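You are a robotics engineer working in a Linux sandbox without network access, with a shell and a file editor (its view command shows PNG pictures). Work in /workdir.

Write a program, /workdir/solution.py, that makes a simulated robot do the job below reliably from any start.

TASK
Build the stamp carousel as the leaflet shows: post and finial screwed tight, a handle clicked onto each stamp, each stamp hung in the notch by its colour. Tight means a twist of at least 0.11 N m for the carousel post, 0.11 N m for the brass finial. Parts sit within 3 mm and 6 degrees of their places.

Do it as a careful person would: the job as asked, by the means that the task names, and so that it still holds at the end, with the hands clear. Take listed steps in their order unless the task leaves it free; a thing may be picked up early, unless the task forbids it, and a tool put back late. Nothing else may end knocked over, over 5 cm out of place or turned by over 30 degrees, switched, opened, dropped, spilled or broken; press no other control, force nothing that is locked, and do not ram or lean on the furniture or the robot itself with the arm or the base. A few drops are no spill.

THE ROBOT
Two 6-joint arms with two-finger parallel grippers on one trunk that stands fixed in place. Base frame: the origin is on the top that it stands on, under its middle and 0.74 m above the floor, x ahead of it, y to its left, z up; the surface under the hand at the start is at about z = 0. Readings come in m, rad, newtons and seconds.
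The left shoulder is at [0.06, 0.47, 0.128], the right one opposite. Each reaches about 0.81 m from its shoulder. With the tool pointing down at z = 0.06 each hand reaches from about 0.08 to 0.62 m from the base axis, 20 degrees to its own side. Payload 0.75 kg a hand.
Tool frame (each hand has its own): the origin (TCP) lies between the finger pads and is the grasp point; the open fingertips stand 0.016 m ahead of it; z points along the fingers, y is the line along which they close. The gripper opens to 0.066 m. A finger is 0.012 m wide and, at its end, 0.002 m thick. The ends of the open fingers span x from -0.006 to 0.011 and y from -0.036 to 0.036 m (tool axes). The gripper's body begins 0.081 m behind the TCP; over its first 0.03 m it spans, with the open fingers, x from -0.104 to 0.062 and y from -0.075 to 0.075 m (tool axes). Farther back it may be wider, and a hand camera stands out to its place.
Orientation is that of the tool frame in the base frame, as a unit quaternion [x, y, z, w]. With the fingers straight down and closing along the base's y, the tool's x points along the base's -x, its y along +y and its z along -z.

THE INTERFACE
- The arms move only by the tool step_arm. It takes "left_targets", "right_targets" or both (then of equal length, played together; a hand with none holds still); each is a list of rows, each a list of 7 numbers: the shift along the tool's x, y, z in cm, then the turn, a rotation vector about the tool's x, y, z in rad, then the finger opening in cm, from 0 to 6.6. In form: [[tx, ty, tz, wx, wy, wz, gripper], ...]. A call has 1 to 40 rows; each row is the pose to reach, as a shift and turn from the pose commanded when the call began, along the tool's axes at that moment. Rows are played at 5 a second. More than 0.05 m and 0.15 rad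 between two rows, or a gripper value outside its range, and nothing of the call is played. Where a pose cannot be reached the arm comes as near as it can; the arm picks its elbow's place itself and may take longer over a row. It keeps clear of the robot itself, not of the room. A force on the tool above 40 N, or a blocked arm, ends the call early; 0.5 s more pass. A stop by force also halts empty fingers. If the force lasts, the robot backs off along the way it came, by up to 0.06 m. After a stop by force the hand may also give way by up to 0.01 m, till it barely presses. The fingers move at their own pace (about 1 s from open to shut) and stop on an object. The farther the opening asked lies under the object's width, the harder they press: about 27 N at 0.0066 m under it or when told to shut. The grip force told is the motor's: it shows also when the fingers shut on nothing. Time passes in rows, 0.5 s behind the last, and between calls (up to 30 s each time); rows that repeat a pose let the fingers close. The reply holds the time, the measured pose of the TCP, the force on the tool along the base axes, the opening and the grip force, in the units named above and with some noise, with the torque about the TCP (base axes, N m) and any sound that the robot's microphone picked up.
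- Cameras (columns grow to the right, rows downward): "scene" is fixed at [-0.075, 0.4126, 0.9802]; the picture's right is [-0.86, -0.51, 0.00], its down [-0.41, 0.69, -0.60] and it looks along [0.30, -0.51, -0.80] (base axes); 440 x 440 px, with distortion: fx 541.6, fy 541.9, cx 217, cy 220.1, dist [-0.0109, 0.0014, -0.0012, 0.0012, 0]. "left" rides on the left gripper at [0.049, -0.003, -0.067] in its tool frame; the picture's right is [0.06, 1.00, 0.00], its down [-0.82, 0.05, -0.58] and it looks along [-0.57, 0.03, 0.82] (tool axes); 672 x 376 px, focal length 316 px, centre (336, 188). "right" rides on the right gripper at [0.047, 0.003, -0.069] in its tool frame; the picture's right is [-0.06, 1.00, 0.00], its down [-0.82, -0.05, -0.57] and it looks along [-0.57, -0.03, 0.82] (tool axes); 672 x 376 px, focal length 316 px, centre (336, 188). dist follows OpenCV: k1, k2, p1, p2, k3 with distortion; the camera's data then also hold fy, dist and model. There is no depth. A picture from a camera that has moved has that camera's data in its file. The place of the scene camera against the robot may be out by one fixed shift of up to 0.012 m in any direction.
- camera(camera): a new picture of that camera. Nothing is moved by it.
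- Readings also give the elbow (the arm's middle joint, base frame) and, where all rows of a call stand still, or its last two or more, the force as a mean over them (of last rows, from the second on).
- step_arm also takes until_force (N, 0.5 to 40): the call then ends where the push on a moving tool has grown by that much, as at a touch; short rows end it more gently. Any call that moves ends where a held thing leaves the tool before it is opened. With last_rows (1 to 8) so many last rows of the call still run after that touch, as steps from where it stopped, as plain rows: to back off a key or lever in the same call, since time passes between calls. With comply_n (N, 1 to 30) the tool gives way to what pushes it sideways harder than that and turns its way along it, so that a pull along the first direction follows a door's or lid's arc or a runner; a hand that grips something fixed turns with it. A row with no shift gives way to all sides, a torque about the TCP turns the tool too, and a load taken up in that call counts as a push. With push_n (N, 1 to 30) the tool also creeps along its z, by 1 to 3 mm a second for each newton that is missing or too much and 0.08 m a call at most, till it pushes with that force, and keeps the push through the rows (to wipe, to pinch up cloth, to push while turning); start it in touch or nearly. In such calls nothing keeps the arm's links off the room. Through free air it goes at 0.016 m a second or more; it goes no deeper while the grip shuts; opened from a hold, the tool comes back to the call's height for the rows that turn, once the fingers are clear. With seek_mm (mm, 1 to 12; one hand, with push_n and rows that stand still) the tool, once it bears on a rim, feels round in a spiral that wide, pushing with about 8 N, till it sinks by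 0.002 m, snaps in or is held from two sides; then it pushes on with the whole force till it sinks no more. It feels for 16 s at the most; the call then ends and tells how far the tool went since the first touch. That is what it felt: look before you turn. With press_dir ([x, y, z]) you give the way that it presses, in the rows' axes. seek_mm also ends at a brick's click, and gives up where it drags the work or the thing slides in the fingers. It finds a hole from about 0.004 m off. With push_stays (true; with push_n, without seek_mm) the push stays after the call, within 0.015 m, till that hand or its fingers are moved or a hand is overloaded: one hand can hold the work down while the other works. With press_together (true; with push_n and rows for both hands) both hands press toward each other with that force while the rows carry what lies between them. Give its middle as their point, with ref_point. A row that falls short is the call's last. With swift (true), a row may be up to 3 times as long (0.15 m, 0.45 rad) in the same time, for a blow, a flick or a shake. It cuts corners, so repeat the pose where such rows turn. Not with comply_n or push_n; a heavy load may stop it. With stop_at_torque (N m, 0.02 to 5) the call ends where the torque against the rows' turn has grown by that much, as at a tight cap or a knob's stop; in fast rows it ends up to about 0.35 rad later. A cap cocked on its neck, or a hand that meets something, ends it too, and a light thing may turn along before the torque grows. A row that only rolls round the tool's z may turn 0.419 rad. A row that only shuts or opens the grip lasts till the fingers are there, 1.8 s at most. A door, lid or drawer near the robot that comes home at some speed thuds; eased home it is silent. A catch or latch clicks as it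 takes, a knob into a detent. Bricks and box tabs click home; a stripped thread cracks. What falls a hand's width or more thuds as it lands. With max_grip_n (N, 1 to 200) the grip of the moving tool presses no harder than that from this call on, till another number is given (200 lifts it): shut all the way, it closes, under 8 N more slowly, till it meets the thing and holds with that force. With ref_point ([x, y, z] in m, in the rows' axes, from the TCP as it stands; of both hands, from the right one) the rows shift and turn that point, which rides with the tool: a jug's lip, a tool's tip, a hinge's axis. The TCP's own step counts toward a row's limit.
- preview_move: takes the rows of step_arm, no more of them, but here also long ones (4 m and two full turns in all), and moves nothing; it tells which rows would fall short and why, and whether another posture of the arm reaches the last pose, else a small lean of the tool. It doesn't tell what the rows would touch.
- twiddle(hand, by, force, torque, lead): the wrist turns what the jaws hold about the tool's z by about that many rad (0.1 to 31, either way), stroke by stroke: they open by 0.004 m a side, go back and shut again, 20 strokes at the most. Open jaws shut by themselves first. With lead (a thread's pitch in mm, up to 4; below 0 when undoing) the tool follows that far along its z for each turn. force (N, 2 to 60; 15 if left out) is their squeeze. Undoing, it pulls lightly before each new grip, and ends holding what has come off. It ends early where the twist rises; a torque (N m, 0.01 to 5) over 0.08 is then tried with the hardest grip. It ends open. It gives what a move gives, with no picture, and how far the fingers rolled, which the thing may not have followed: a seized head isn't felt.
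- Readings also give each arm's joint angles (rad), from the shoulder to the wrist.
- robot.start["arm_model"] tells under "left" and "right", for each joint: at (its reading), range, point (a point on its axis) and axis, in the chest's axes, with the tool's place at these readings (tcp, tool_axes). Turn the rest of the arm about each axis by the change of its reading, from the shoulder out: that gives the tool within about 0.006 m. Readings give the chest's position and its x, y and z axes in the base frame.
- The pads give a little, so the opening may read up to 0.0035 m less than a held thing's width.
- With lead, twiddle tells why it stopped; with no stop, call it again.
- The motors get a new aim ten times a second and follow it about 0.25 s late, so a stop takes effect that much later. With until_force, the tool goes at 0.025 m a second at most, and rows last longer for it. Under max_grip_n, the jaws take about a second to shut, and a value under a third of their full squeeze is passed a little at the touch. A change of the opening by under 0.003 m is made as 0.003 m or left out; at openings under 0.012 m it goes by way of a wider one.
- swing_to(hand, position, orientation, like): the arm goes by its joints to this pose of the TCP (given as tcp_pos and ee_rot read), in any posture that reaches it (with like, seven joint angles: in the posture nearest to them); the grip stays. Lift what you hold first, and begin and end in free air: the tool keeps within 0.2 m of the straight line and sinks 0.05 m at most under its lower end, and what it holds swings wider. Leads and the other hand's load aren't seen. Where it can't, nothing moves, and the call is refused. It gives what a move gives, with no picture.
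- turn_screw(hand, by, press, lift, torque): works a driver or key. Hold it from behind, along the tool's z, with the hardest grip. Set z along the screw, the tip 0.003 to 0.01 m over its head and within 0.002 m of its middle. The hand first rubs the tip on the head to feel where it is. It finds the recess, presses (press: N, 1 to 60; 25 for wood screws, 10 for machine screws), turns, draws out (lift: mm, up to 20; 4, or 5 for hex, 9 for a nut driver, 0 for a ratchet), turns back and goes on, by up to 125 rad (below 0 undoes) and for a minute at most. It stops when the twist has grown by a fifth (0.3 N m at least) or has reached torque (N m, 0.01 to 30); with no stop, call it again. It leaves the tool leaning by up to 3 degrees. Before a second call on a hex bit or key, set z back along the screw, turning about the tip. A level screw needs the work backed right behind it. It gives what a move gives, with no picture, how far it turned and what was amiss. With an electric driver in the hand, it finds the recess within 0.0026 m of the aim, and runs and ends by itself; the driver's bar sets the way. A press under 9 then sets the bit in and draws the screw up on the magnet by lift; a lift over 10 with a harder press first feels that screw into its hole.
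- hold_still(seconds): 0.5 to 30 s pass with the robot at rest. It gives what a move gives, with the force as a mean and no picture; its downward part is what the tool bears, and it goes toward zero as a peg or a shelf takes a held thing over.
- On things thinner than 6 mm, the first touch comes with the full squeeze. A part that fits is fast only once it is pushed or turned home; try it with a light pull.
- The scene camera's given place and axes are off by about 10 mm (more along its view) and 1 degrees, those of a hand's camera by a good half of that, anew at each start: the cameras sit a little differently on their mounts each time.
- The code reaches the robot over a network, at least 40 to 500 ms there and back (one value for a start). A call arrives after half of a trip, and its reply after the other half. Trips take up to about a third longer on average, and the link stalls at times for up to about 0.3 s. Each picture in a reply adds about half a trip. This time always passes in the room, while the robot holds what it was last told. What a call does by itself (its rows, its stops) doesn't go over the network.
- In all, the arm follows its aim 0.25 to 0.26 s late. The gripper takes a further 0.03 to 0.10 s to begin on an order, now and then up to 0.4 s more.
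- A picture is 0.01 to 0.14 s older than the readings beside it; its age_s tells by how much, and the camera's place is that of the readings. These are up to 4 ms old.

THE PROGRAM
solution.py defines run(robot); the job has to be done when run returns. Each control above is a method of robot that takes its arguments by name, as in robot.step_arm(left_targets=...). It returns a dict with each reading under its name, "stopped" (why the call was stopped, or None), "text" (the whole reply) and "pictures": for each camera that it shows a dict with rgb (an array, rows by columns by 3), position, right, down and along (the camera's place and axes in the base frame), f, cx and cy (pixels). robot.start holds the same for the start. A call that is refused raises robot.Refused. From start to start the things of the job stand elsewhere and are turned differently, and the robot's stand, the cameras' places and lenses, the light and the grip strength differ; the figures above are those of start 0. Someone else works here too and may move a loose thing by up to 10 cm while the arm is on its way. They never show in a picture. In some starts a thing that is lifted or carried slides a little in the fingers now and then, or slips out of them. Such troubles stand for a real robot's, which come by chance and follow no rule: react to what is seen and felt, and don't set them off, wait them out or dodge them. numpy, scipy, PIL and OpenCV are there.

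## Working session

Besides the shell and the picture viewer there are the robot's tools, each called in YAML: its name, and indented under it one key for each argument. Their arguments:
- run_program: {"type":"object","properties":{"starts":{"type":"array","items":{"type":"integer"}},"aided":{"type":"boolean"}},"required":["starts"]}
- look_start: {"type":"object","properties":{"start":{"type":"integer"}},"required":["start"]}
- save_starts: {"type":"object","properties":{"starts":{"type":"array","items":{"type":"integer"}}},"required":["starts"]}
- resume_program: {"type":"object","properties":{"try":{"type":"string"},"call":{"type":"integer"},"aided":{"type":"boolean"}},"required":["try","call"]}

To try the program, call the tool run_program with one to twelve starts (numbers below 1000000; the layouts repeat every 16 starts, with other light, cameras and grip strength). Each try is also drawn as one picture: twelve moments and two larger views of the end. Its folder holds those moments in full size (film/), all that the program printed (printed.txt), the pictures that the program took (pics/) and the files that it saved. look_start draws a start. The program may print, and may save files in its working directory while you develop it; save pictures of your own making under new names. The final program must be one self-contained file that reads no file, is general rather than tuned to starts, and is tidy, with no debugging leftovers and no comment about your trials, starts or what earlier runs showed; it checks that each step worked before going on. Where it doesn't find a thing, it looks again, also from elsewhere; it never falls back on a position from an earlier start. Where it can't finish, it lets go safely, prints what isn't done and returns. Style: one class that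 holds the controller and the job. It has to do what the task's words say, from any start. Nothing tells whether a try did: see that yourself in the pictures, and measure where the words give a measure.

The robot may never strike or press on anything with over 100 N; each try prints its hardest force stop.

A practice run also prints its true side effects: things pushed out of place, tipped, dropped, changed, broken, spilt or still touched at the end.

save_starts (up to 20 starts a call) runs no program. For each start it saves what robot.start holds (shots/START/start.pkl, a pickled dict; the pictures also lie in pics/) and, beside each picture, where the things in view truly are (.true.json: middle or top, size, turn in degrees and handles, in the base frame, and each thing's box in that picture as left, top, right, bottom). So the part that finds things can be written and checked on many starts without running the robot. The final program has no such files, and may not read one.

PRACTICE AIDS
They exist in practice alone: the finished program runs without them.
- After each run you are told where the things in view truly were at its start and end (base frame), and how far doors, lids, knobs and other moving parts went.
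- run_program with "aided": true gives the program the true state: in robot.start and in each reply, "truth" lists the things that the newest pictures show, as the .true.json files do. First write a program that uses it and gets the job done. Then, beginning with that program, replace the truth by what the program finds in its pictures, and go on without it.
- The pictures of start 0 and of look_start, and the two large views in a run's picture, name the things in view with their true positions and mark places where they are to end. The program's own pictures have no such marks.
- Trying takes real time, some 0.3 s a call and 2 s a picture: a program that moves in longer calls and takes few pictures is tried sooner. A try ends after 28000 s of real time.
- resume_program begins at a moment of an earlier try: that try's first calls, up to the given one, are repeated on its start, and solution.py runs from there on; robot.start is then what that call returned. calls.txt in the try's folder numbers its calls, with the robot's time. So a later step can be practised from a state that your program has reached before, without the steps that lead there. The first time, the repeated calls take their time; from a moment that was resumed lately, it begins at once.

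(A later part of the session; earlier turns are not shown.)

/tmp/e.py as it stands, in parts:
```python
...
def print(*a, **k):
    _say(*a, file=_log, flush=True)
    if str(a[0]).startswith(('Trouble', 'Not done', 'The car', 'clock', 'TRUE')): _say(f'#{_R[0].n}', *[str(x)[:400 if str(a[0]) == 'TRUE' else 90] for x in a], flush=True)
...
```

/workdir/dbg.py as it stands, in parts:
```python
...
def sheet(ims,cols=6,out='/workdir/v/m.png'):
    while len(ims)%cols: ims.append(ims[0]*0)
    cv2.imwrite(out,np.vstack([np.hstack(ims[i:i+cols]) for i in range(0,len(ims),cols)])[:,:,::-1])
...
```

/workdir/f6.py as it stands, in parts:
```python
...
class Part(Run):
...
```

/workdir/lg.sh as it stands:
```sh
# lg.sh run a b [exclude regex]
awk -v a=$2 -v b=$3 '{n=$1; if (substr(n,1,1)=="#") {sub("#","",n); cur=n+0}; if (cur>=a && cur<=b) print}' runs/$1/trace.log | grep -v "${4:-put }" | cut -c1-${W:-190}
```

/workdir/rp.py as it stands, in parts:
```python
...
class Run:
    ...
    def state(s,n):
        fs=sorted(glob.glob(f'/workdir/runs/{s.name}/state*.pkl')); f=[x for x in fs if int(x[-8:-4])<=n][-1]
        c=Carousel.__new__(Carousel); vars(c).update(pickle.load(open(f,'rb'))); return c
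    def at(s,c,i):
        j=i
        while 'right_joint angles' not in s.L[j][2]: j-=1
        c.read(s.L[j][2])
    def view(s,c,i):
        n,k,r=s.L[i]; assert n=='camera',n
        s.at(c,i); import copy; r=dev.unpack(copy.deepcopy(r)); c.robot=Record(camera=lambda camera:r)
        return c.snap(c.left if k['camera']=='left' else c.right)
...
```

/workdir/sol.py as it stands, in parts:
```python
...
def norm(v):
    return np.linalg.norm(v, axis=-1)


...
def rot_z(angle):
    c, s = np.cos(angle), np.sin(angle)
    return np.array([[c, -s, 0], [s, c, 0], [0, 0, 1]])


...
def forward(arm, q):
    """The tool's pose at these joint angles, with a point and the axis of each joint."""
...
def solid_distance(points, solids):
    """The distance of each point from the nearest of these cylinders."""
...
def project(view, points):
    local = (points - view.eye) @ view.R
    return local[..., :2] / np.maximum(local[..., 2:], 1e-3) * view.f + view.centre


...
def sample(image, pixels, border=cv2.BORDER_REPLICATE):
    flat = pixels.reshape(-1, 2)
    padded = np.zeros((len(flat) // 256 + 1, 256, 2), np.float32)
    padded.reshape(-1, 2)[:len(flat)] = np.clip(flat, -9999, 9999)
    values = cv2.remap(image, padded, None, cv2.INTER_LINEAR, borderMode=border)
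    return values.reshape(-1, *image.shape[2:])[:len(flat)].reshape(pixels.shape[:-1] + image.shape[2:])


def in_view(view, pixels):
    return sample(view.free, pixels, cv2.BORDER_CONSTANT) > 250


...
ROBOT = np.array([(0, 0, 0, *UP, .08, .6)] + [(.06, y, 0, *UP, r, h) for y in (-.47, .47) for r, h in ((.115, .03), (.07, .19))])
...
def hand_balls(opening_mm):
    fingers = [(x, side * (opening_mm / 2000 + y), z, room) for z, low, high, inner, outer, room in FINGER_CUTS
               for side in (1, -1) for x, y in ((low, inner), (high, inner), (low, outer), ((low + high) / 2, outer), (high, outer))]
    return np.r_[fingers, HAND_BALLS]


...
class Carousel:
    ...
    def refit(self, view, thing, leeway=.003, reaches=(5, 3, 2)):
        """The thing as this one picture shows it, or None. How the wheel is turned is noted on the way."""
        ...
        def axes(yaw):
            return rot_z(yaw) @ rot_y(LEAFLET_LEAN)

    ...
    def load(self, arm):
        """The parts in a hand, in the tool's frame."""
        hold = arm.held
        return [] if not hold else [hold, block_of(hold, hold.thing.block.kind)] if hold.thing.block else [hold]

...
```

View /workdir/v/m.png

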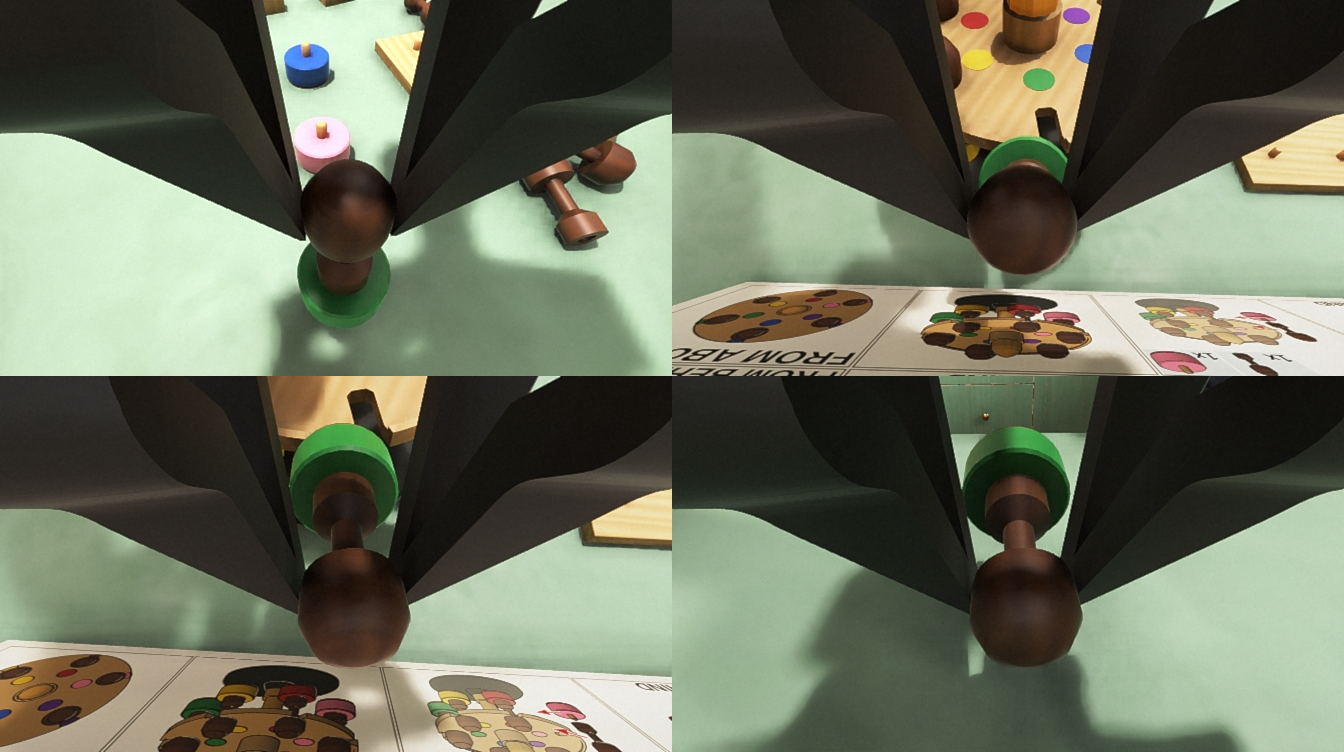

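```bash
cd /workdir; for r in 0 1 12 14; do echo == $r; grep "check_notches" runs/027_start$r/trace.log | sed 's/^ *//; s/check_notches  -> //' | cut -c1-420 | tail -4; grep -c " hang " runs/027_start$r/trace.log; done
```

```text
== 0
#1403 t1929 yaw -37.5 red:1[-0.6  1.2 -0. ]s0.97/0.6 gre:1[ 0.4 -1.7 -0. ]s0.94/0.4 blu:1[ 1.4 -0.9 -0. ]s0.81/0.8 pur:1[ 1.5  0.3 -0. ]s0.98/0.7 yel:1[-1.3 -0.1 -0. ]s1.00/0.6 TRUE red r57 t1 z-46 tilt0; yel r58 t0 z-46 tilt0; gre r58 t-1 z-46 tilt0; blu r57 t-1 z-46 tilt0; pur r58 t0 z-46 tilt0
#1405 t1934 yaw -37.5 red:1[-1.3  1.9 -0. ]s0.98/0.8 gre:1[-0.1 -1.2 -0. ]s1.00/0.6 blu:1[ 1.1 -0.7 -0. ]s0.96/0.6 pur:1[ 1.4  0.3 -0. ]s0.97/0.4 yel:1[-2.   0.1 -0. ]s1.00/0.4 TRUE red r57 t1 z-46 tilt0; yel r58 t0 z-46 tilt0; gre r58 t-1 z-46 tilt0; blu r57 t-1 z-46 tilt0; pur r58 t0 z-46 tilt0
#1623 t2276 yaw -37.4 red:1[-0.4  1.4 -0. ]s0.98/0.6 gre:1[ 0.6 -1.5 -0. ]s0.90/0.4 blu:1[ 1.6 -0.7 -0. ]s0.82/0.8 pur:1[ 1.7  0.4 -0. ]s1.00/0.7 yel:1[-1.1  0.2 -0. ]s1.00/0.6 TRUE red r57 t1 z-46 tilt0; yel r58 t0 z-46 tilt0; gre r58 t-1 z-46 tilt0; blu r57 t-1 z-46 tilt0; pur r58 t0 z-46 tilt0
#1625 t2281 yaw -37.6 red:1[-1.   1.7 -0. ]s1.00/0.8 gre:1[ 0.1 -1.1 -0. ]s1.00/0.6 blu:1[ 1.1 -0.5 -0. ]s0.97/0.6 pur:1[ 1.5  0.3 -0. ]s0.97/0.4 yel:1[-1.7  0.2  0. ]s1.00/0.4 TRUE red r57 t1 z-46 tilt0; yel r58 t0 z-46 tilt0; gre r58 t-1 z-46 tilt0; blu r57 t-1 z-46 tilt0; pur r58 t0 z-46 tilt0
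10
== 1
#762 t968 yaw 140.0 yel:1[-0.8 -0.1  0. ]s1.00/0.3 red:1[ 0.3 -0.6  0. ]s0.91/0.4 gre:1 pur:1[-3.1  0.3  0. ]s0.98/0.9 blu:1 TRUE red r57 t-0 z-46 tilt0; yel r58 t0 z-46 tilt0; gre r57 t-1 z-46 tilt0; blu r57 t-0 z-46 tilt0; pur r58 t0 z-46 tilt0
#857 t1076 yaw 135.8 yel:1 red:1 gre:1[-2.   0.4  0. ]s1.00/0.3 pur:1 pin:1[-1.4 -1.4 -0. ]s0.93/1.0 blu:1[-2.6  1.2  0. ]s1.00/0.5 TRUE red r57 t-0 z-46 tilt0; yel r57 t0 z-46 tilt0; gre r57 t-1 z-46 tilt0; blu r57 t-0 z-46 tilt0; pur r57 t0 z-46 tilt0; pin r58 t-0 z-46 tilt0
#859 t1079 yaw 136.0 yel:1[ 0.4  0.4  0. ]s0.92/0.7 red:1[ 0.  -0.7  0. ]s0.82/0.8 gre:1[-1.3  1.7  0. ]s0.98/0.6 pur:1[-2.2  0.2 -0. ]s0.99/0.6 pin:1[-1.1 -1.4 -0. ]s1.00/0.4 blu:1[-1.7  0.3 -0. ]s1.00/0.6 TRUE red r57 t-0 z-46 tilt0; yel r57 t0 z-46 tilt0; gre r57 t-1 z-46 tilt0; blu r57 t-0 z-46 tilt0; pur r57 t0 z-46 tilt0; pin r58 t-0 z-46 tilt0
#861 t1084 yaw 135.8 yel:1[ 0.5  0.9  0. ]s0.92/0.5 red:1[ 0.1 -0.1  0. ]s0.91/0.6 gre:1[-1.3  2.3  0. ]s0.96/0.7 pur:1[-2.4  1.1  0. ]s0.98/0.4 pin:1[-1.  -0.8  0. ]s0.94/0.6 blu:1[-2.1  1.5 -0. ]s0.99/0.8 TRUE red r57 t-0 z-46 tilt0; yel r57 t0 z-46 tilt0; gre r57 t-1 z-46 tilt0; blu r57 t-0 z-46 tilt0; pur r57 t0 z-46 tilt0; pin r58 t-0 z-46 tilt0
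8
== 12
#1059 t1652 yaw -32.3 red:1[-0.9  1.8 -0. ]s0.97/0.5 gre:1 blu:1 yel:1[-0.4 -0.  -0. ]s0.99/0.4 pur:1[ 1.2  1.4 -0. ]s0.57/1.0 TRUE red r58 t1 z-46 tilt0; yel r58 t-0 z-46 tilt0; gre r59 t0 z-46 tilt0; blu r57 t0 z-46 tilt0; pur r56 t0 z-46 tilt0
#1247 t1960 yaw -35.0 red:1[-0.9  1.4 -0. ]s1.00/0.2 gre:1[ 0.8  1.8 -0. ]s1.00/0.4 blu:1 yel:1[-0.5 -0.2  0. ]s0.98/0.5 pur:1 pin:1[ 0.7  2.7 -0. ]s0.88/0.9 TRUE red r57 t-0 z-46 tilt0; yel r57 t-0 z-46 tilt0; gre r59 t0 z-46 tilt0; blu r57 t-0 z-46 tilt0; pur r58 t1 z-46 tilt0; pin r57 t-0 z-46 tilt0
#1249 t1965 yaw -34.8 red:1[-0.9  1.  -0. ]s1.00/0.6 gre:1[ 0.5  0.6  0. ]s0.63/0.3 blu:1[ 1.7 -0.  -0. ]s0.81/1.0 yel:1[-0.6 -0.8 -0. ]s0.82/0.6 pur:1[ 2.1  1.1  0. ]s1.00/0.7 pin:1[ 0.5  2.  -0. ]s0.98/0.6 TRUE red r57 t-0 z-46 tilt0; yel r57 t-0 z-46 tilt0; gre r59 t0 z-46 tilt0; blu r57 t-0 z-46 tilt0; pur r58 t1 z-46 tilt0; pin r57 t-0 z-46 tilt0
#1251 t1970 yaw -34.8 red:1[-1.3  1.6 -0. ]s0.97/0.8 gre:1[ 0.6  1.3 -0. ]s0.85/0.6 blu:1[ 1.5  0.5 -0. ]s0.88/0.6 yel:1[-0.7 -0.  -0. ]s1.00/0.7 pur:1[ 2.1  1.   0. ]s0.87/0.3 pin:1[ 0.   2.7 -0. ]s0.95/0.8 TRUE red r57 t-0 z-46 tilt0; yel r57 t-0 z-46 tilt0; gre r59 t0 z-46 tilt0; blu r57 t-0 z-46 tilt0; pur r58 t1 z-46 tilt0; pin r57 t-0 z-46 tilt0
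7
== 14
#1019 t1360 yaw 3.2 yel:1[ 0.1  0.5 -0. ]s1.00/0.3 red:1[-1.2  1.  -0. ]s1.00/0.4 gre:1 pur:1[ 0.4  1.8 -0. ]a[-1.9 -2.7 99.9]s1.00/0.8 blu:1 TRUE red r57 t0 z-46 tilt0; yel r57 t-0 z-46 tilt0; gre r58 t-1 z-46 tilt0; blu r58 t-0 z-46 tilt0; pur r59 t-0 z-46 tilt0
#1120 t1478 yaw -1.6 yel:1[ 0.1 -0.7 -0. ]s0.77/0.4 red:1 pin:1[-0.5  2.6 -0. ]s0.96/0.8 gre:1[ 1.4  1.  -0. ]s1.00/0.3 pur:1 blu:1 TRUE red r57 t-0 z-46 tilt0; yel r57 t1 z-46 tilt0; gre r57 t-1 z-46 tilt0; blu r57 t-0 z-46 tilt0; pur r59 t0 z-46 tilt0; pin r58 t-0 z-46 tilt0
#1122 t1483 yaw -1.7 yel:1[-0.1 -0.2 -0. ]s0.96/0.6 red:1[-0.6  1.2 -0. ]s0.96/0.6 pin:1[-0.   2.1 -0. ]s0.97/0.6 gre:1[ 1.9 -0.1 -0. ]s0.93/0.7 pur:1[ 0.6  1.6 -0. ]s0.93/0.4 blu:1[ 2.3  1.  -0. ]s0.94/0.8 TRUE red r57 t-0 z-46 tilt0; yel r57 t1 z-46 tilt0; gre r57 t-1 z-46 tilt0; blu r57 t-0 z-46 tilt0; pur r59 t0 z-46 tilt0; pin r58 t-0 z-46 tilt0
#1124 t1488 yaw -1.6 yel:1[-0.   0.3 -0. ]s0.95/0.6 red:1[-0.6  1.9 -0. ]s1.00/0.5 pin:1[-0.2  2.6 -0. ]s1.00/1.0 gre:1[ 2.   0.5 -0. ]s1.00/0.6 pur:1[ 0.8  1.8 -0. ]s0.93/0.6 blu:1[ 2.3  1.5 -0. ]s0.96/0.6 TRUE red r57 t-0 z-46 tilt0; yel r57 t1 z-46 tilt0; gre r57 t-1 z-46 tilt0; blu r57 t-0 z-46 tilt0; pur r59 t0 z-46 tilt0; pin r58 t-0 z-46 tilt0
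11
```

```bash
cd /workdir; for r in 0 1 12 13 14 15; do echo == $r; awk '/ tighten /{printf "\n%s %s: ", $1,$4; t=1} t&&/ roll R 100.0/{printf "%s ", $(NF>0? 10:0)} / release /{t=0}' runs/027_start$r/trace.log | cut -c1-200; echo; grep -c "measure_hold  -> wheel" runs/027_start$r/trace.log;  done; bash lg.sh 027_start1 90 103 xx | cut -c1-170
```

```text
== 0

#89 post[: 0.19 0.2 0.18 0.26 
#219 finial[: 0.33 0.26 

5
== 1

#88 post[: 0.19 0.18 0.27 
#202 finial[: 0.15 0.06 0.06 0.22 0.33 

4
== 12

#105 post[: 0.17 0.2 0.22 0.19 0.26 
#288 finial[: 0.22 0.23 0.18 0.21 0.16 0.09 0.02 0.17 

6
== 13

#108 post[: 0.08 0.14 0.21 0.22 0.32 
#305 finial[: 0.15 0.1 0.08 0.21 0.24 0.35 

35
== 14

#150 post[: 0.16 0.21 0.26 
#333 finial[: -0.01 0.12 0.19 0.36 

4
== 15

#118 post[: 0.13 0.24 0.27 

19
      #91 t130 roll R -860.0 -> q5 0.50 tq 0.02 [ 343.6 -210.6   84.6] F[0.9, 1.1, 0.0] w34.8
      #92 t130 spot  foot[ 342.4 -209.7    0. ] -> foot[ 343.1 -210.2    0.7]s1.00/0.3
      #93 t132 settle R [ 344.1 -209.9   88. ]  1.5 -> [-0.7 -0.4 -0.5]
      #96 t135 roll R 100.0 -> q5 0.57 tq 0.19 [ 343.4 -209.8   88. ] F[-1.5, -2.0, 14.5] w20.9
      #97 t136 roll R 100.0 -> q5 0.67 tq 0.18 [ 343.4 -210.2   88.4] F[-0.1, -1.4, 12.0] w20.9
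      #98 t137 roll R 100.0 -> q5 0.76 tq 0.27 [ 343.7 -209.9   88.4] F[-0.9, -0.4, 9.9] w20.9
    #99 t138 press R 0 -> [ 343.6 -209.7   88.4] F[0.0, -0.5, 0.1]
  #101 t141 release R 50.0 post[ 342.4 -209.7   26. ] -> post[ 342.4 -209.7   26. ]
#102 t141 put_wheel_on 
```

```bash
cd /workdir; ls start0/pics shots | head -40; python3 - <<'E'
import json,glob
f=sorted(glob.glob('shots/0/pics/*.true.json'))
print(f)
d=json.load(open(f[-1]))
print(d.keys() if isinstance(d,dict) else len(d))
L=d if isinstance(d,list) else d.get('things',d)
for t in L:
    if 'carousel' in str(t) or 'red stamp' in str(t) or 'place' in str(t): print(t)
E
python3 -c "
import cv2
im=cv2.imread('/workdir/start0/pics/000_scene.png'); print(im.shape); cv2.imwrite('/workdir/v/m.png',cv2.resize(im,None,fx=2,fy=2,interpolation=cv2.INTER_CUBIC) if im.shape[0]<600 else im)"
```

```text
shots:
0
1
10
11
12
13
14
15
2
3
4
5
6
7
8
9

start0/pics:
000_left.json
000_left.png
000_right.json
000_right.png
000_scene.json
000_scene.png
['shots/0/pics/000_left.true.json', 'shots/0/pics/000_right.true.json', 'shots/0/pics/000_scene.true.json']
dict_keys(['time_s', 'things'])
{'name': 'carousel foot', 'centre': [0.264, -0.175, 0.019], 'size': [0.12, 0.12, 0.038], 'yaw': 45.0, 'tilt': 0, 'foot_top_z': [0.0, 0.038], 'box': [193, 204, 248, 250]}
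{'name': 'carousel wheel', 'centre': [0.423, -0.415, 0.012], 'size': [0.151, 0.151, 0.024], 'yaw': 5.0, 'tilt': 0, 'foot_top_z': [0.0, 0.024], 'box': [184, 108, 246, 155]}
{'name': 'red stamp block', 'centre': [0.218, -0.015, 0.015], 'size': [0.036, 0.036, 0.029], 'yaw': 58.0, 'tilt': 0, 'foot_top_z': [0.0, 0.029], 'box': [189, 280, 207, 301]}
{'name': 'carousel post', 'centre': [0.259, -0.339, 0.053], 'size': [0.026, 0.026, 0.106], 'yaw': 105.0, 'tilt': 0, 'foot_top_z': [0.0, 0.106], 'box': [253, 147, 266, 183]}
(440, 440, 3)
```

View /workdir/v/m.png

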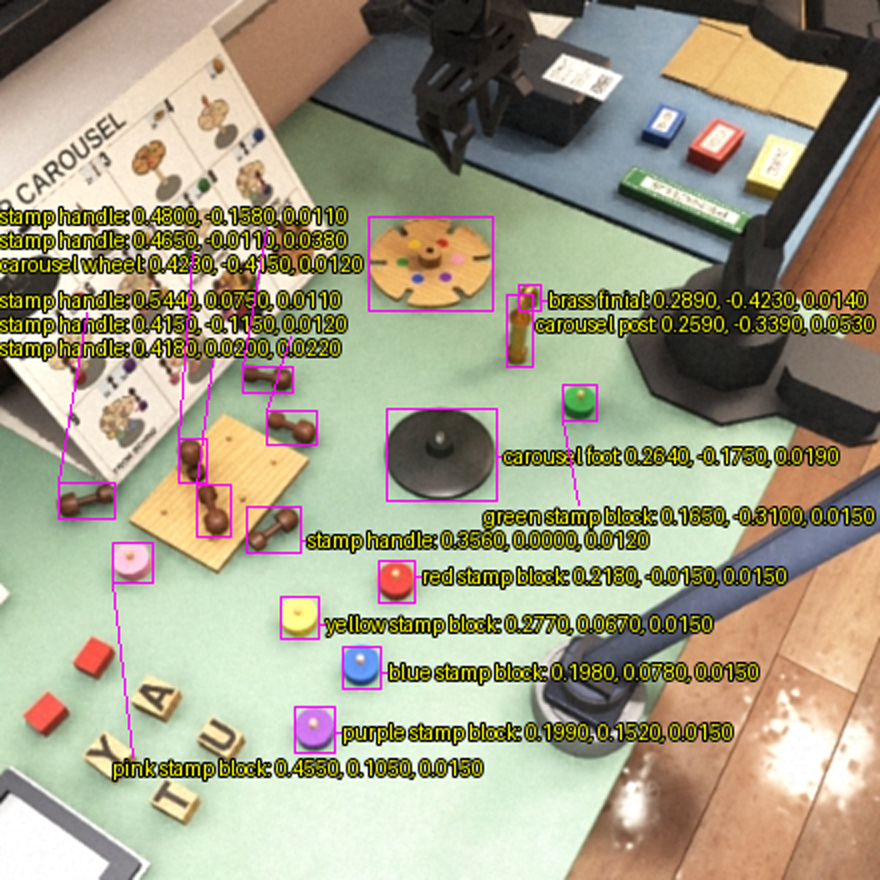

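```bash
cd /workdir; export OMP_NUM_THREADS=1 OPENBLAS_NUM_THREADS=1; cat > f8.py <<'E'
from f6 import *
R=Part('027_start1',230); c=R.state(223)
ims=[]
for i in (221,223):
    v=R.view(c,i); f=c.refit(v,c.wheel); print(f.o,f.yaw,f.score)
    g=np.stack(np.meshgrid(np.arange(-85,85,.2),np.arange(85,-85,-.2),6.),-1)[:,:,0]/1000
    im=sample(v.image,project(v,f.o+g@rot_z(f.yaw).T)).copy()
    for r in (50,55,60,75): cv2.circle(im,(425,425),r*5,(255,0,255),1)
    ims.append(im)
R=Part('027_start15',140); c=R.state(131)
best=[]
for i in range(1,140):
    if R.L[i][0]=='camera':
        v=R.view(c,i)
        for l in c.leaflets:
            if abs(l.centre[1]+.15)<.15:
                p=l.centre+l.axes@[-.1,-l.half[1]+.05,-.085]; u=project(v,p)
                if in_view(v,u): best.append((norm(v.eye-p),i,p,l))
best.sort(key=lambda b:b[0]); print([(round(b[0],2),b[1]) for b in best])
for _,i,p,l in best[:2]:
    v=R.view(c,i); g=np.stack(np.meshgrid(0.,np.arange(60,-60,-.14)[:850],np.arange(60,-60,-.14)[:850]),-1)[:,0]/1000
    ims.append(sample(v.image,project(v,p+g@l.axes.T)).transpose(1,0,2).copy())
sheet(ims,2)
E
python3 f8.py
```

```text
[ 0.3 -0.2  0.1] 2.3865656791842573 0.986105674518136
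[ 0.3 -0.2  0.1] 2.386323881551375 0.8066238926241015
[(np.float64(0.21), 138), (np.float64(0.34), 22), (np.float64(0.4), 20), (np.float64(0.46), 24)]
```

View /workdir/v/m.png

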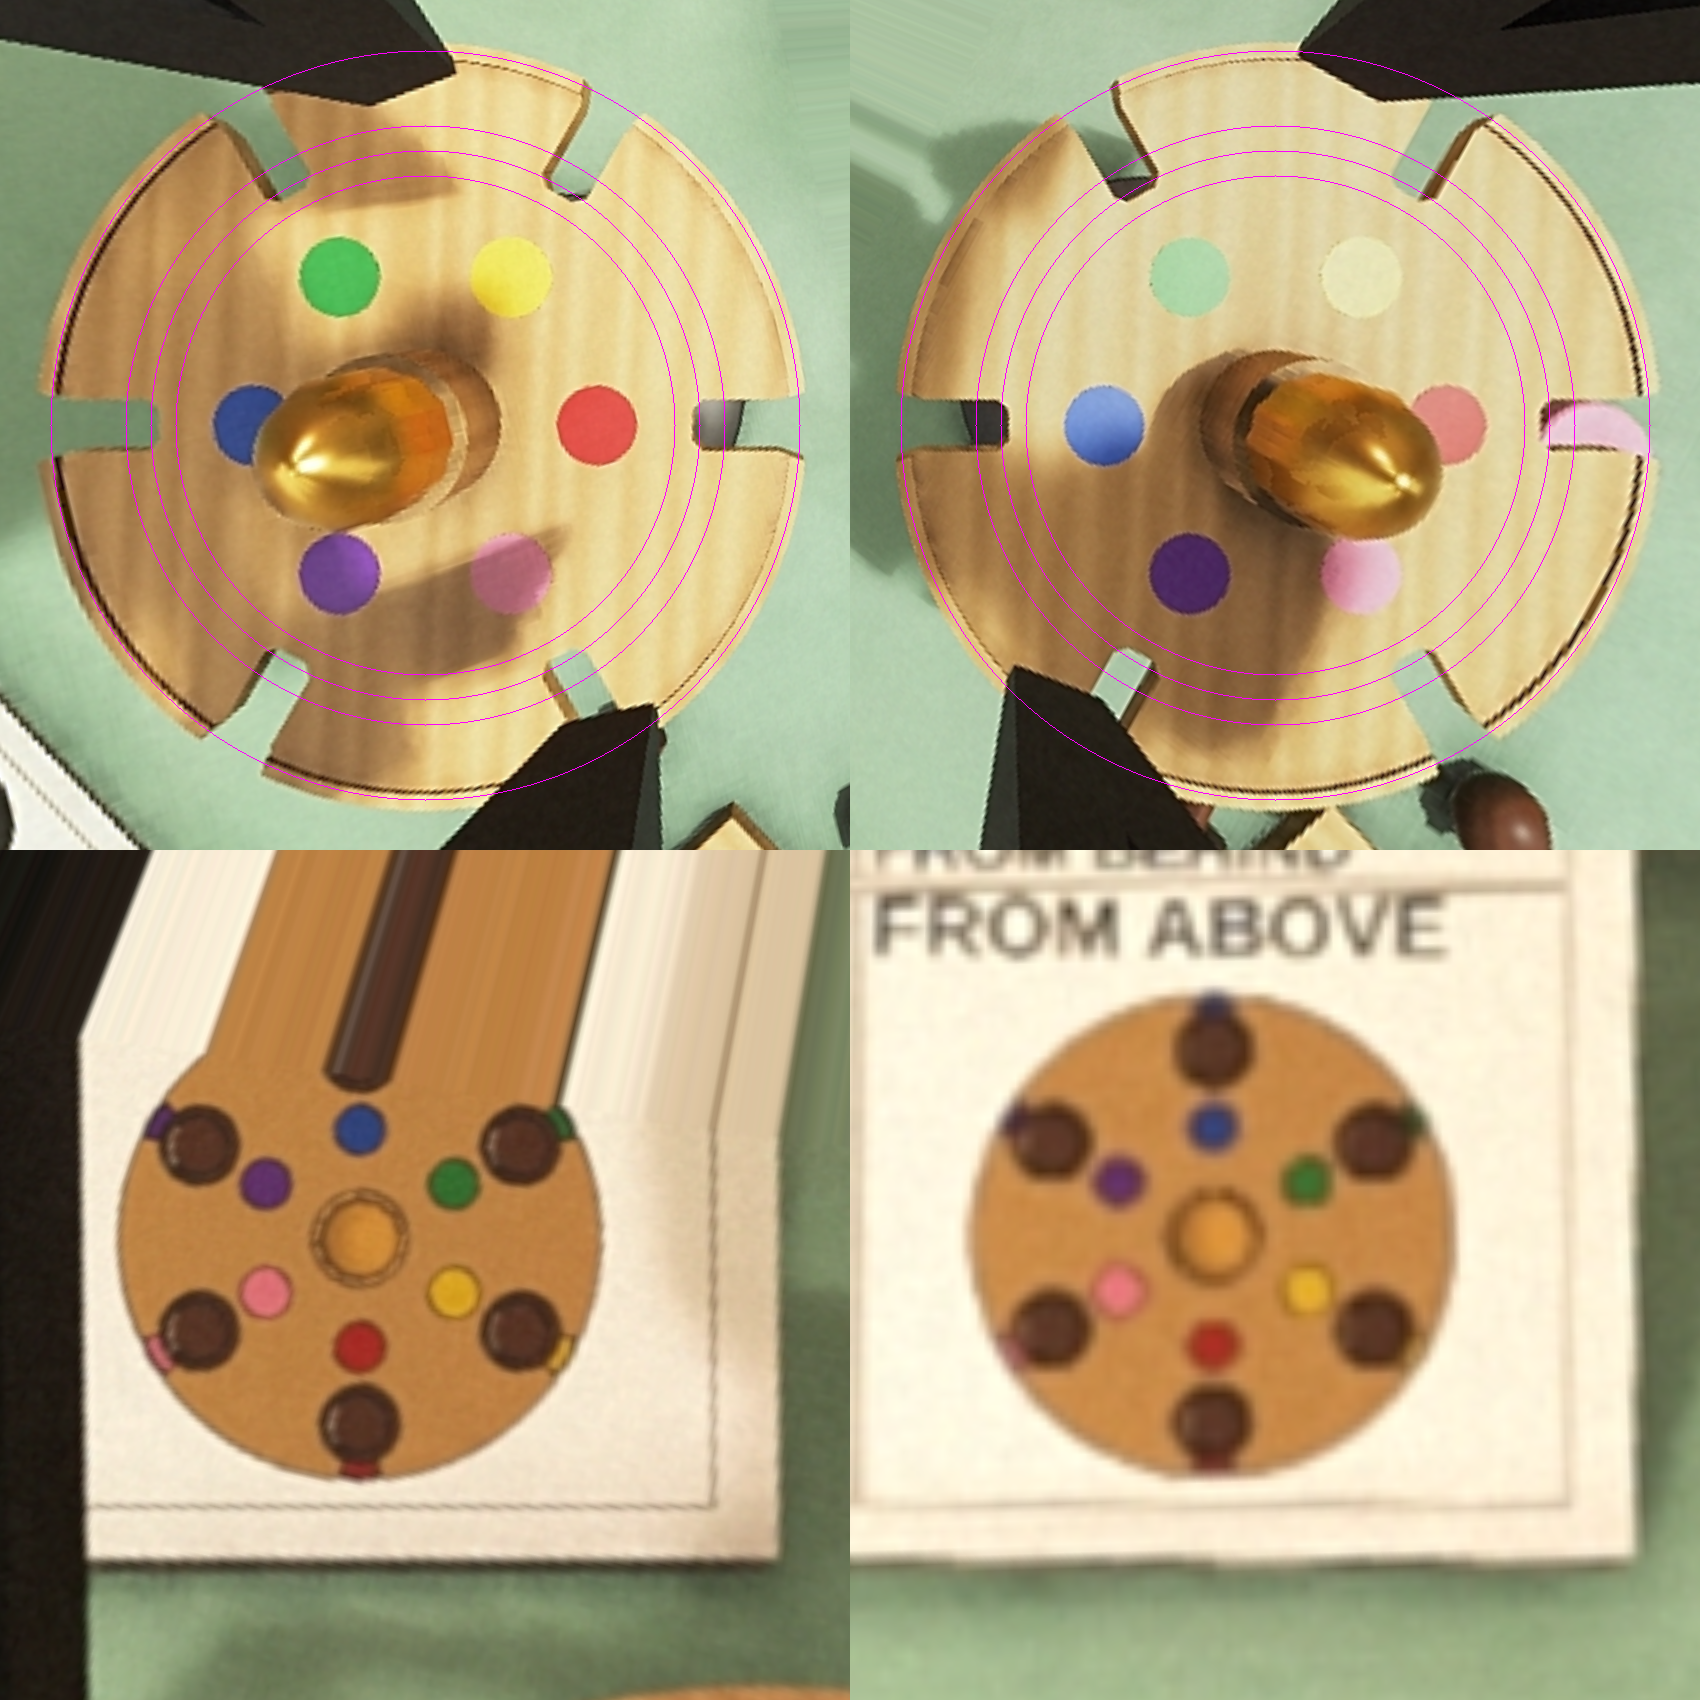

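```bash
cd /workdir; export OMP_NUM_THREADS=1 OPENBLAS_NUM_THREADS=1; bash lg.sh 027_start13 120 215 'put \|press' | cut -c1-130; cat > f9.py <<'E'
from f6 import *
for run,a,b in (('027_start13',122,215),('027_start15',170,236)):
  R=Part(run,b+1)
  for i in range(a,b):
    n,k,r=R.L[i]
    if n=='camera': print(i,[(t['name'][-5:],t['centre'],t['tilt']) for t in r['truth'] if 'wheel' in t['name'] or 'post' in t['name']])
E
python3 f9.py | awk 'NR%2==1'
```

```text
      #120 t171 roll R 100.0 -> q5 0.87 tq 0.22 [ 432.4 -186.    88. ] F[-2.8, -1.7, 9.2] w21.0
      #121 t172 roll R 100.0 -> q5 0.96 tq 0.32 [ 432.6 -186.2   87.9] F[-3.4, -3.8, 7.2] w21.0
  #124 t177 release R 50.0 post[ 429.9 -186.3   26. ] -> post[ 429.9 -186.3   26. ]
#125 t177 put_wheel_on 
  #127 t178 spot  post[ 430.2 -185.9   26. ] -> post[ 431.4 -186.    25.9]s0.85/1.0
  #127 t178 pick R wheel[ 394.  -398.5    0. ] lean0 skew0.0 price0.0 c0.0 open44
    #129 t181 spot  wheel[ 394.1 -399.     0. ] -> wheel[ 394.2 -399.2   -0. ]s0.98/6.5
    #130 t183 settle R [ 396.1 -400.8   57. ]  1.5 2 -> [-0.1  1.2 -0.4]
    #131 t184 settle R [ 396.1 -400.8   27. ]  1.5 2 12.0 -> [ 0.3 -0.4  0.2]
    #132 t186 forget wheel[   -0.    -0. -1000.]
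  #133 t187 thread_wheel [ 430.1 -185.4  125.9] 
    #135 t191 measure_hold  -> wheel[ 428. -187.  148.] in hand [ 2.9  0.1  9.4] w29.1 
    #137 t192 measure_hold  -> wheel[ 431.  -185.7  140.6] in hand [ 2.9  0.1  9.4] w29.1 
    #139 t194 measure_hold  -> wheel[ 431.2 -185.5  135.1] in hand [ 2.9  0.1  9.4] w29.1 
    #141 t195 measure_hold  -> wheel[ 429.7 -185.   135. ] in hand [ 2.9  0.1  9.4] w29.1 
    #147 t202 lower R 111.4 -> 34.6
    #148 t202 measure_hold  -> wheel[ 431.2 -184.7  119.5] in hand [ 2.9  0.1  9.4] w29.1 
    #150 t204 measure_hold  -> wheel[ 432.4 -183.3  126.1] in hand [ 2.9  0.1  9.4] w29.1 
    #152 t205 measure_hold  -> wheel[ 431.5 -183.4  129.5] in hand [ 2.9  0.1  9.4] w29.1 
    #154 t206 measure_hold  -> wheel[ 431.6 -183.5  123.6] in hand [ 2.9  0.1  9.4] w29.1 
    #156 t208 measure_hold  -> wheel[ 431.9 -184.8  121.9] in hand [ 2.9  0.1  9.4] w29.1 
    #158 t209 measure_hold  -> wheel[ 431.9 -184.8  121.9] in hand [ 2.9  0.1  9.4] w29.1 
    #161 t213 lower R 111.4 -> 35.1
    #162 t213 measure_hold  -> wheel[ 431.7 -185.   120.1] in hand [ 2.9  0.1  9.4] w29.1 
    #164 t214 measure_hold  -> wheel[ 431.  -184.7  125.7] in hand [ 2.9  0.1  9.4] w29.1 
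    #166 t216 measure_hold  -> wheel[ 432.4 -185.7  127.3] in hand [ 2.9  0.1  9.4] w29.1 
    #168 t217 measure_hold  -> wheel[ 432.8 -184.8  123. ] in hand [ 2.9  0.1  9.4] w29.1 
    #170 t220 lower R 111.4 -> 35.6
    #171 t220 measure_hold  -> wheel[ 433.3 -184.9  120.7] in hand [ 2.9  0.1  9.3] w29.1 
    #173 t221 measure_hold  -> wheel[ 432.4 -184.3  124.1] in hand [ 2.9  0.1  9.2] w29.1 
    #175 t222 measure_hold  -> wheel[ 431.1 -183.2  126.5] in hand [ 2.9  0.1  9.3] w29.1 
    #177 t224 measure_hold  -> wheel[ 430.6 -183.5  122.4] in hand [ 2.9  0.1  9.3] w29.1 
    #179 t226 lower R 111.3 -> 34.1
    #180 t226 measure_hold  -> wheel[ 430.5 -184.   119.3] in hand [ 3.   0.1  9.1] w29.1 
    #182 t228 measure_hold  -> wheel[ 430.3 -184.1  125.9] in hand [ 3.   0.1  9.1] w29.1 
    #184 t229 measure_hold  -> wheel[ 430.1 -186.2  127.9] in hand [ 3.   0.1  9.1] w29.1 
    #186 t231 measure_hold  -> wheel[ 429.9 -186.   122.6] in hand [ 3.   0.1  9.1] w29.1 
    #190 t235 lower R 111.1 -> 31.2
    #191 t235 measure_hold  -> wheel[ 430.2 -185.2  116.2] in hand [ 3.   0.1  9.1] w29.1 
    #193 t237 measure_hold  -> wheel[ 430.7 -185.8  126.6] in hand [ 3.   0.1  9.1] w29.1 
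    #195 t238 measure_hold  -> wheel[ 432.5 -184.4  126.2] in hand [ 3.   0.1  9.1] w29.1 
    #197 t240 measure_hold  -> wheel[ 432.5 -183.7  123.5] in hand [ 3.   0.1  9.1] w29.1 
    #199 t241 measure_hold  -> wheel[ 432.5 -183.7  122.7] in hand [ 3.   0.1  9.1] w29.1 
    #201 t242 measure_hold  -> wheel[ 432.5 -183.8  122.6] in hand [ 3.   0.1  9.1] w29.1 
    #204 t246 lower R 111.1 -> 35.8
    #205 t246 measure_hold  -> wheel[ 432.4 -183.1  120.8] in hand [ 3.   0.1  9.1] w29.1 
    #207 t247 measure_hold  -> wheel[ 432.  -183.2  123.5] in hand [ 3.   0.1  9.1] w29.1 
    #209 t249 measure_hold  -> wheel[ 430.  -184.6  128.1] in hand [ 3.   0.1  9.1] w29.1 
    #211 t250 measure_hold  -> wheel[ 430.  -184.5  122.2] in hand [ 3.   0.1  9.1] w29.1 
    #213 t252 measure_hold  -> wheel[ 429.7 -184.   123.2] in hand [ 3.   0.1  9.1] w29.1 
    #215 t253 measure_hold  -> wheel[ 428.3 -185.1  123.4] in hand [ 3.   0.1  9.1] w29.1 
125 [('wheel', [0.391, -0.401, 0.012], 0), (' post', [0.427, -0.187, 0.079], 0)]
129 [('wheel', [0.391, -0.401, 0.012], 0), (' post', [0.427, -0.187, 0.079], 0)]
137 [('wheel', [0.428, -0.188, 0.152], 0), (' post', [0.427, -0.187, 0.079], 0)]
141 [('wheel', [0.427, -0.187, 0.147], 0), (' post', [0.427, -0.187, 0.079], 0)]
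150 [('wheel', [0.429, -0.186, 0.139], 0), (' post', [0.427, -0.187, 0.079], 0)]
154 [('wheel', [0.428, -0.186, 0.135], 0), (' post', [0.427, -0.187, 0.079], 0)]
158 [('wheel', [0.429, -0.187, 0.134], 0), (' post', [0.427, -0.187, 0.079], 0)]
164 [('wheel', [0.428, -0.187, 0.138], 0), (' post', [0.427, -0.187, 0.079], 0)]
168 [('wheel', [0.429, -0.187, 0.134], 0), (' post', [0.427, -0.187, 0.079], 0)]
173 [('wheel', [0.429, -0.187, 0.136], 1), (' post', [0.427, -0.187, 0.079], 0)]
177 [('wheel', [0.427, -0.186, 0.134], 0), (' post', [0.427, -0.187, 0.079], 0)]
182 [('wheel', [0.427, -0.186, 0.138], 1), (' post', [0.427, -0.187, 0.079], 0)]
186 [('wheel', [0.427, -0.188, 0.134], 1), (' post', [0.427, -0.187, 0.079], 0)]
193 [('wheel', [0.427, -0.188, 0.139], 1), (' post', [0.427, -0.187, 0.079], 0)]
197 [('wheel', [0.429, -0.186, 0.135], 0), (' post', [0.427, -0.187, 0.079], 0)]
201 [('wheel', [0.429, -0.186, 0.134], 0), (' post', [0.427, -0.187, 0.079], 0)]
207 [('wheel', [0.429, -0.186, 0.136], 0), (' post', [0.427, -0.187, 0.079], 0)]
211 [('wheel', [0.427, -0.187, 0.134], 0), (' post', [0.427, -0.187, 0.079], 0)]
170 [('wheel', [0.386, -0.395, 0.012], 0), (' post', [0.189, -0.199, 0.079], 0)]
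174 [('wheel', [0.386, -0.395, 0.012], 0), (' post', [0.189, -0.199, 0.079], 0)]
178 [('wheel', [0.386, -0.395, 0.012], 0), (' post', [0.189, -0.199, 0.079], 0)]
186 [('wheel', [0.189, -0.2, 0.152], 0), (' post', [0.189, -0.199, 0.079], 0)]
194 [('wheel', [0.189, -0.199, 0.131], 0), (' post', [0.189, -0.199, 0.079], 0)]
199 [('wheel', [0.189, -0.199, 0.131], 0), (' post', [0.189, -0.199, 0.079], 0)]
203 [('wheel', [0.19, -0.198, 0.139], 0), (' post', [0.189, -0.199, 0.079], 0)]
208 [('wheel', [0.19, -0.199, 0.131], 0), (' post', [0.189, -0.199, 0.079], 0)]
212 [('wheel', [0.188, -0.197, 0.139], 0), (' post', [0.189, -0.199, 0.079], 0)]
216 [('wheel', [0.189, -0.197, 0.134], 0), (' post', [0.189, -0.199, 0.079], 0)]
221 [('wheel', [0.188, -0.197, 0.136], 0), (' post', [0.189, -0.199, 0.079], 0)]
225 [('wheel', [0.188, -0.201, 0.134], 0), (' post', [0.189, -0.199, 0.079], 0)]
```

```bash
cd /workdir; export OMP_NUM_THREADS=1 OPENBLAS_NUM_THREADS=1; cat > f10.py <<'E'
from f6 import *
np.set_printoptions(precision=3)
R=Part('027_start15',440); c=R.state(240)
for i in (240,242,279,318,357,394,433):
    R.at(c,i); ch=forward(c.right,c.right.q); b=hand_balls(32); P=ch.p+b[:,:3]@ch.R.T
    d=solid_distance(P,ROBOT)-b[:,3]; j=d.argmin()
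    print(i,c.right.q,round(d.min()*1e3,1),b[j]*1e3,P[j]*1e3,'z',ch.R[:,2],'x',ch.R[:,0],[l for l in R.L[i][2]['text'].split('\n') if 'out of reach' in l][:1])
E
python3 f10.py; grep -h "out of reach" runs/02[3-7]*/trace.log runs/0[01]*/printed.txt 2>/dev/null | sed 's/.*(row [0-9]*: //' | cut -c1-60 | sed 's/;.*//' | sort | uniq -c; for r in 0 1 12 14; do awk '/ insert /{printf "%s:",$4; n=0; t=1} t&&/ lower /{n++} t&&/ (release|screw) /{printf "%d ",n; t=0}' runs/027_start$r/trace.log | sed 's/\[//g'; echo; done; cat d7.py
```

```text
240 [ 0.712 -0.019  2.35   0.154  1.517  0.08 ] 32.9 [  0. -18.  16.   0.] [ 148.461 -373.579   58.864] z [-0.585 -0.303 -0.752] x [-0.624 -0.423  0.656] []
242 [ 0.724 -0.017  2.391  0.159  1.475  0.079] 21.4 [  0. -18.  16.   0.] [ 140.52  -377.314   49.893] z [-0.584 -0.306 -0.752] x [-0.622 -0.426  0.657] ["right hand out of reach, approached as far as the arm can: row 2 (row 2: the arm would meet the robot's body; short by 0.008 m and 0.0 rad)"]
279 [ 0.717 -0.017  2.391  0.152  1.471  0.075] 20.8 [  0. -18.  16.   0.] [ 142.502 -378.796   49.186] z [-0.58  -0.306 -0.755] x [-0.625 -0.427  0.654] ["right hand out of reach, approached as far as the arm can: row 1 (row 1: the arm would meet the robot's body; short by 0.009 m and 0.0 rad)"]
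318 [ 0.721 -0.013  2.39   0.154  1.471  0.079] 20.3 [  0. -18.  16.   0.] [ 141.565 -378.155   48.695] z [-0.583 -0.309 -0.752] x [-0.623 -0.424  0.657] ["right hand out of reach, approached as far as the arm can: row 1 (row 1: the arm would meet the robot's body; short by 0.007 m and 0.0 rad)"]
357 [ 0.719 -0.016  2.388  0.154  1.477  0.073] 21.5 [  0. -18.  16.   0.] [ 142.091 -378.208   49.853] z [-0.583 -0.308 -0.752] x [-0.621 -0.428  0.657] ["right hand out of reach, approached as far as the arm can: row 1 (row 1: the arm would meet the robot's body; short by 0.009 m and 0.0 rad)"]
394 [ 0.719 -0.018  2.389  0.152  1.474  0.079] 21.4 [  0. -18.  16.   0.] [ 142.582 -378.265   49.682] z [-0.58  -0.307 -0.755] x [-0.626 -0.425  0.654] ["right hand out of reach, approached as far as the arm can: row 1 (row 1: the arm would meet the robot's body; short by 0.008 m and 0.0 rad)"]
433 [ 0.714 -0.023  2.393  0.154  1.472  0.077] 21.3 [  0. -18.  16.   0.] [ 142.051 -378.779   49.82 ] z [-0.58  -0.301 -0.757] x [-0.629 -0.425  0.651] ["right hand out of reach, approached as far as the arm can: row 2 (row 2: the arm would meet the robot's body; short by 0.009 m and 0.0 rad)"]
      6 Trouble: the right arm was stopped: out of reach
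      1 joint 6 at its end (1 is at the shoulder)
      6 the arm would meet the robot's body
foot:1 wheel:2 red222.7:1 yellow:1 green:1 blue203.3:1 blue203.4:1 purple204.8:4 
foot:1 wheel:1 red:1 yellow229.7:1 green:1 blue:1 purple204.3:1 pink:1 
foot:2 wheel:2 red:1 yellow:1 green:1 blue:1 purple:1 pink190.2:1 
foot:1 wheel:1 red220.1:1 yellow220.6:1 green221.7:1 blue:1 purple233.7:1 pink:1 
from dbg import *
import time
def show(g): return f"{g.arm.name[0]}({g.place.o[0]:.2f},{g.place.o[1]:.2f},a{g.place.a[2]:.1f})c{g.cost:.1f}"
for st in map(int,sys.argv[1:]):
    c,T=restore(f'/tmp/s{st}.pkl'); t0=time.time(); out=[]
    def move(things):
        for c.least_gap in (.0015,-.001):
            m=c.best_move(things)
            if m: break
        if not m: out.append(f'\n   NO MOVE {[(t.kind,t.o,t.a) for t in things]}\n'); return False
        g,s=m; t=g.place; sc=c.scene(t); p=c.best_place(g.arm,hold_of(t.kind,g.hold.lean),c.free_places(t.kind,0,s,sc),sc)
        out.append(f'{t.kind[:3]} l{np.degrees(g.hold.lean):.0f}'+('!'*(c.least_gap<0))+(f'p{g.hold.price:.1f}' if g.hold.price else '')+(f' {show(g)}>{show(p)}' if g.cost+p.cost>4.5 else '')+('' if s else ' LIE')+';'); t.o,t.a=p.place.o,p.place.a; c.least_gap=.0015; return True
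    for t in list(c.things):
        if (t.kind in COLOURS and norm(t.o-c.foot.o)<.12) or (t.kind=='handle' and norm((core_of(t)-c.foot.o)[:2])<.155): move([t])
    for t,z in((c.post,.026),(c.wheel,.096),(c.finial,.12)):
        if not c.top_grip(t,2.5): move([t])
        t.o=c.foot.o+UP*z
    for b in c.blocks:
        for i in range(4):
            if c.best_grip(c.right,hold_of('handle'),Record(o=b.o+UP*BLOCK_TOP,a=UP),c.scene(b),1.5) or not move([b]): break
        for i in range(4):
            H=[h for h in c.handles if h.known]; G=[g for g in (c.top_grip(h,3) for h in H if upright(h)) if g]
            if G: c.forget(G[0].place); break
            if not move(H): break
        c.forget(b)
    print(st,f'{time.time()-t0:.0f}s',*out)
```

```bash
cd /workdir; python3 - <<'E'
import json,glob,numpy as np
for s in range(16):
    T={}
    for f in glob.glob(f'shots/{s}/pics/*.true.json'):
        for t in json.load(open(f))['things']: T[t['name'],tuple(t['centre'])]=t
    near=[(round(float(np.hypot(t['centre'][0]-.06,t['centre'][1]+.47)),3),t['name'],t['centre'][:2]) for t in T.values() if 'stamp' in t['name'] or 'carousel' in t['name'] or 'finial' in t['name']]
    print(s,len(near),sorted(near)[:2])
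E
bash lg.sh 027_start15 0 140 'roll\|settle\|lower\|press\|forget\|measure' | grep -i "finial\|review\|Trouble\|reloc" | cut -c1-150
```

```text
0 16 [(0.191, 'green stamp block', [0.165, -0.31]), (0.234, 'brass finial', [0.289, -0.423])]
1 16 [(0.207, 'brass finial', [0.201, -0.319]), (0.224, 'carousel post', [0.254, -0.358])]
2 15 [(0.273, 'carousel post', [0.149, -0.212]), (0.331, 'carousel wheel', [0.386, -0.415])]
3 14 [(0.169, 'brass finial', [0.083, -0.303]), (0.242, 'carousel post', [0.181, -0.26])]
4 16 [(0.164, 'brass finial', [0.184, -0.363]), (0.25, 'carousel post', [0.245, -0.302])]
5 15 [(0.239, 'carousel post', [0.176, -0.261]), (0.348, 'carousel wheel', [0.364, -0.301])]
6 16 [(0.28, 'carousel wheel', [0.336, -0.422]), (0.286, 'brass finial', [0.071, -0.184])]
7 16 [(0.289, 'brass finial', [0.075, -0.181]), (0.291, 'carousel post', [0.189, -0.209])]
8 16 [(0.145, 'brass finial', [0.204, -0.49]), (0.191, 'carousel post', [0.24, -0.405])]
9 15 [(0.281, 'carousel post', [0.127, -0.197]), (0.286, 'carousel wheel', [0.31, -0.332])]
10 15 [(0.183, 'brass finial', [0.097, -0.291]), (0.263, 'red stamp block', [0.178, -0.235])]
11 14 [(0.327, 'carousel wheel', [0.365, -0.352]), (0.358, 'carousel foot', [0.216, -0.148])]
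12 16 [(0.18, 'green stamp block', [0.155, -0.317]), (0.188, 'brass finial', [0.242, -0.423])]
13 16 [(0.224, 'brass finial', [0.206, -0.3]), (0.323, 'carousel post', [0.193, -0.176])]
14 15 [(0.281, 'pink stamp block', [0.27, -0.283]), (0.29, 'carousel wheel', [0.348, -0.432])]
15 16 [(0.125, 'brass finial', [0.13, -0.367]), (0.221, 'carousel post', [0.219, -0.316])]
  #34 t48 put finial[ 130.1 -367.7    0. ] [ 130.1 -367.7    0.3] [  -0.1    0.1 1000. ] -> 
    #34 t48 relocate [green[ 236.8 -197.5   -0. ]]
    #48 t74 relocate [foot[ 104.  -161.2    0. ]]
Trouble: the wheel is not where it was
#140 t189 review 
```

```bash
cd /workdir; grep -ln preview_move *.py runs/*/solution.py | head; grep -h -B12 -A8 "preview_move" $(grep -l preview_move runs/*/solution.py | tail -1) | tail -50; tail -c 1500 $(dirname $(grep -l preview_move runs/*/solution.py | tail -1))/printed.txt
```

```text
dirname: missing operand
Try 'dirname --help' for more information.
tail: cannot open '/printed.txt' for reading: No such file or directory
```

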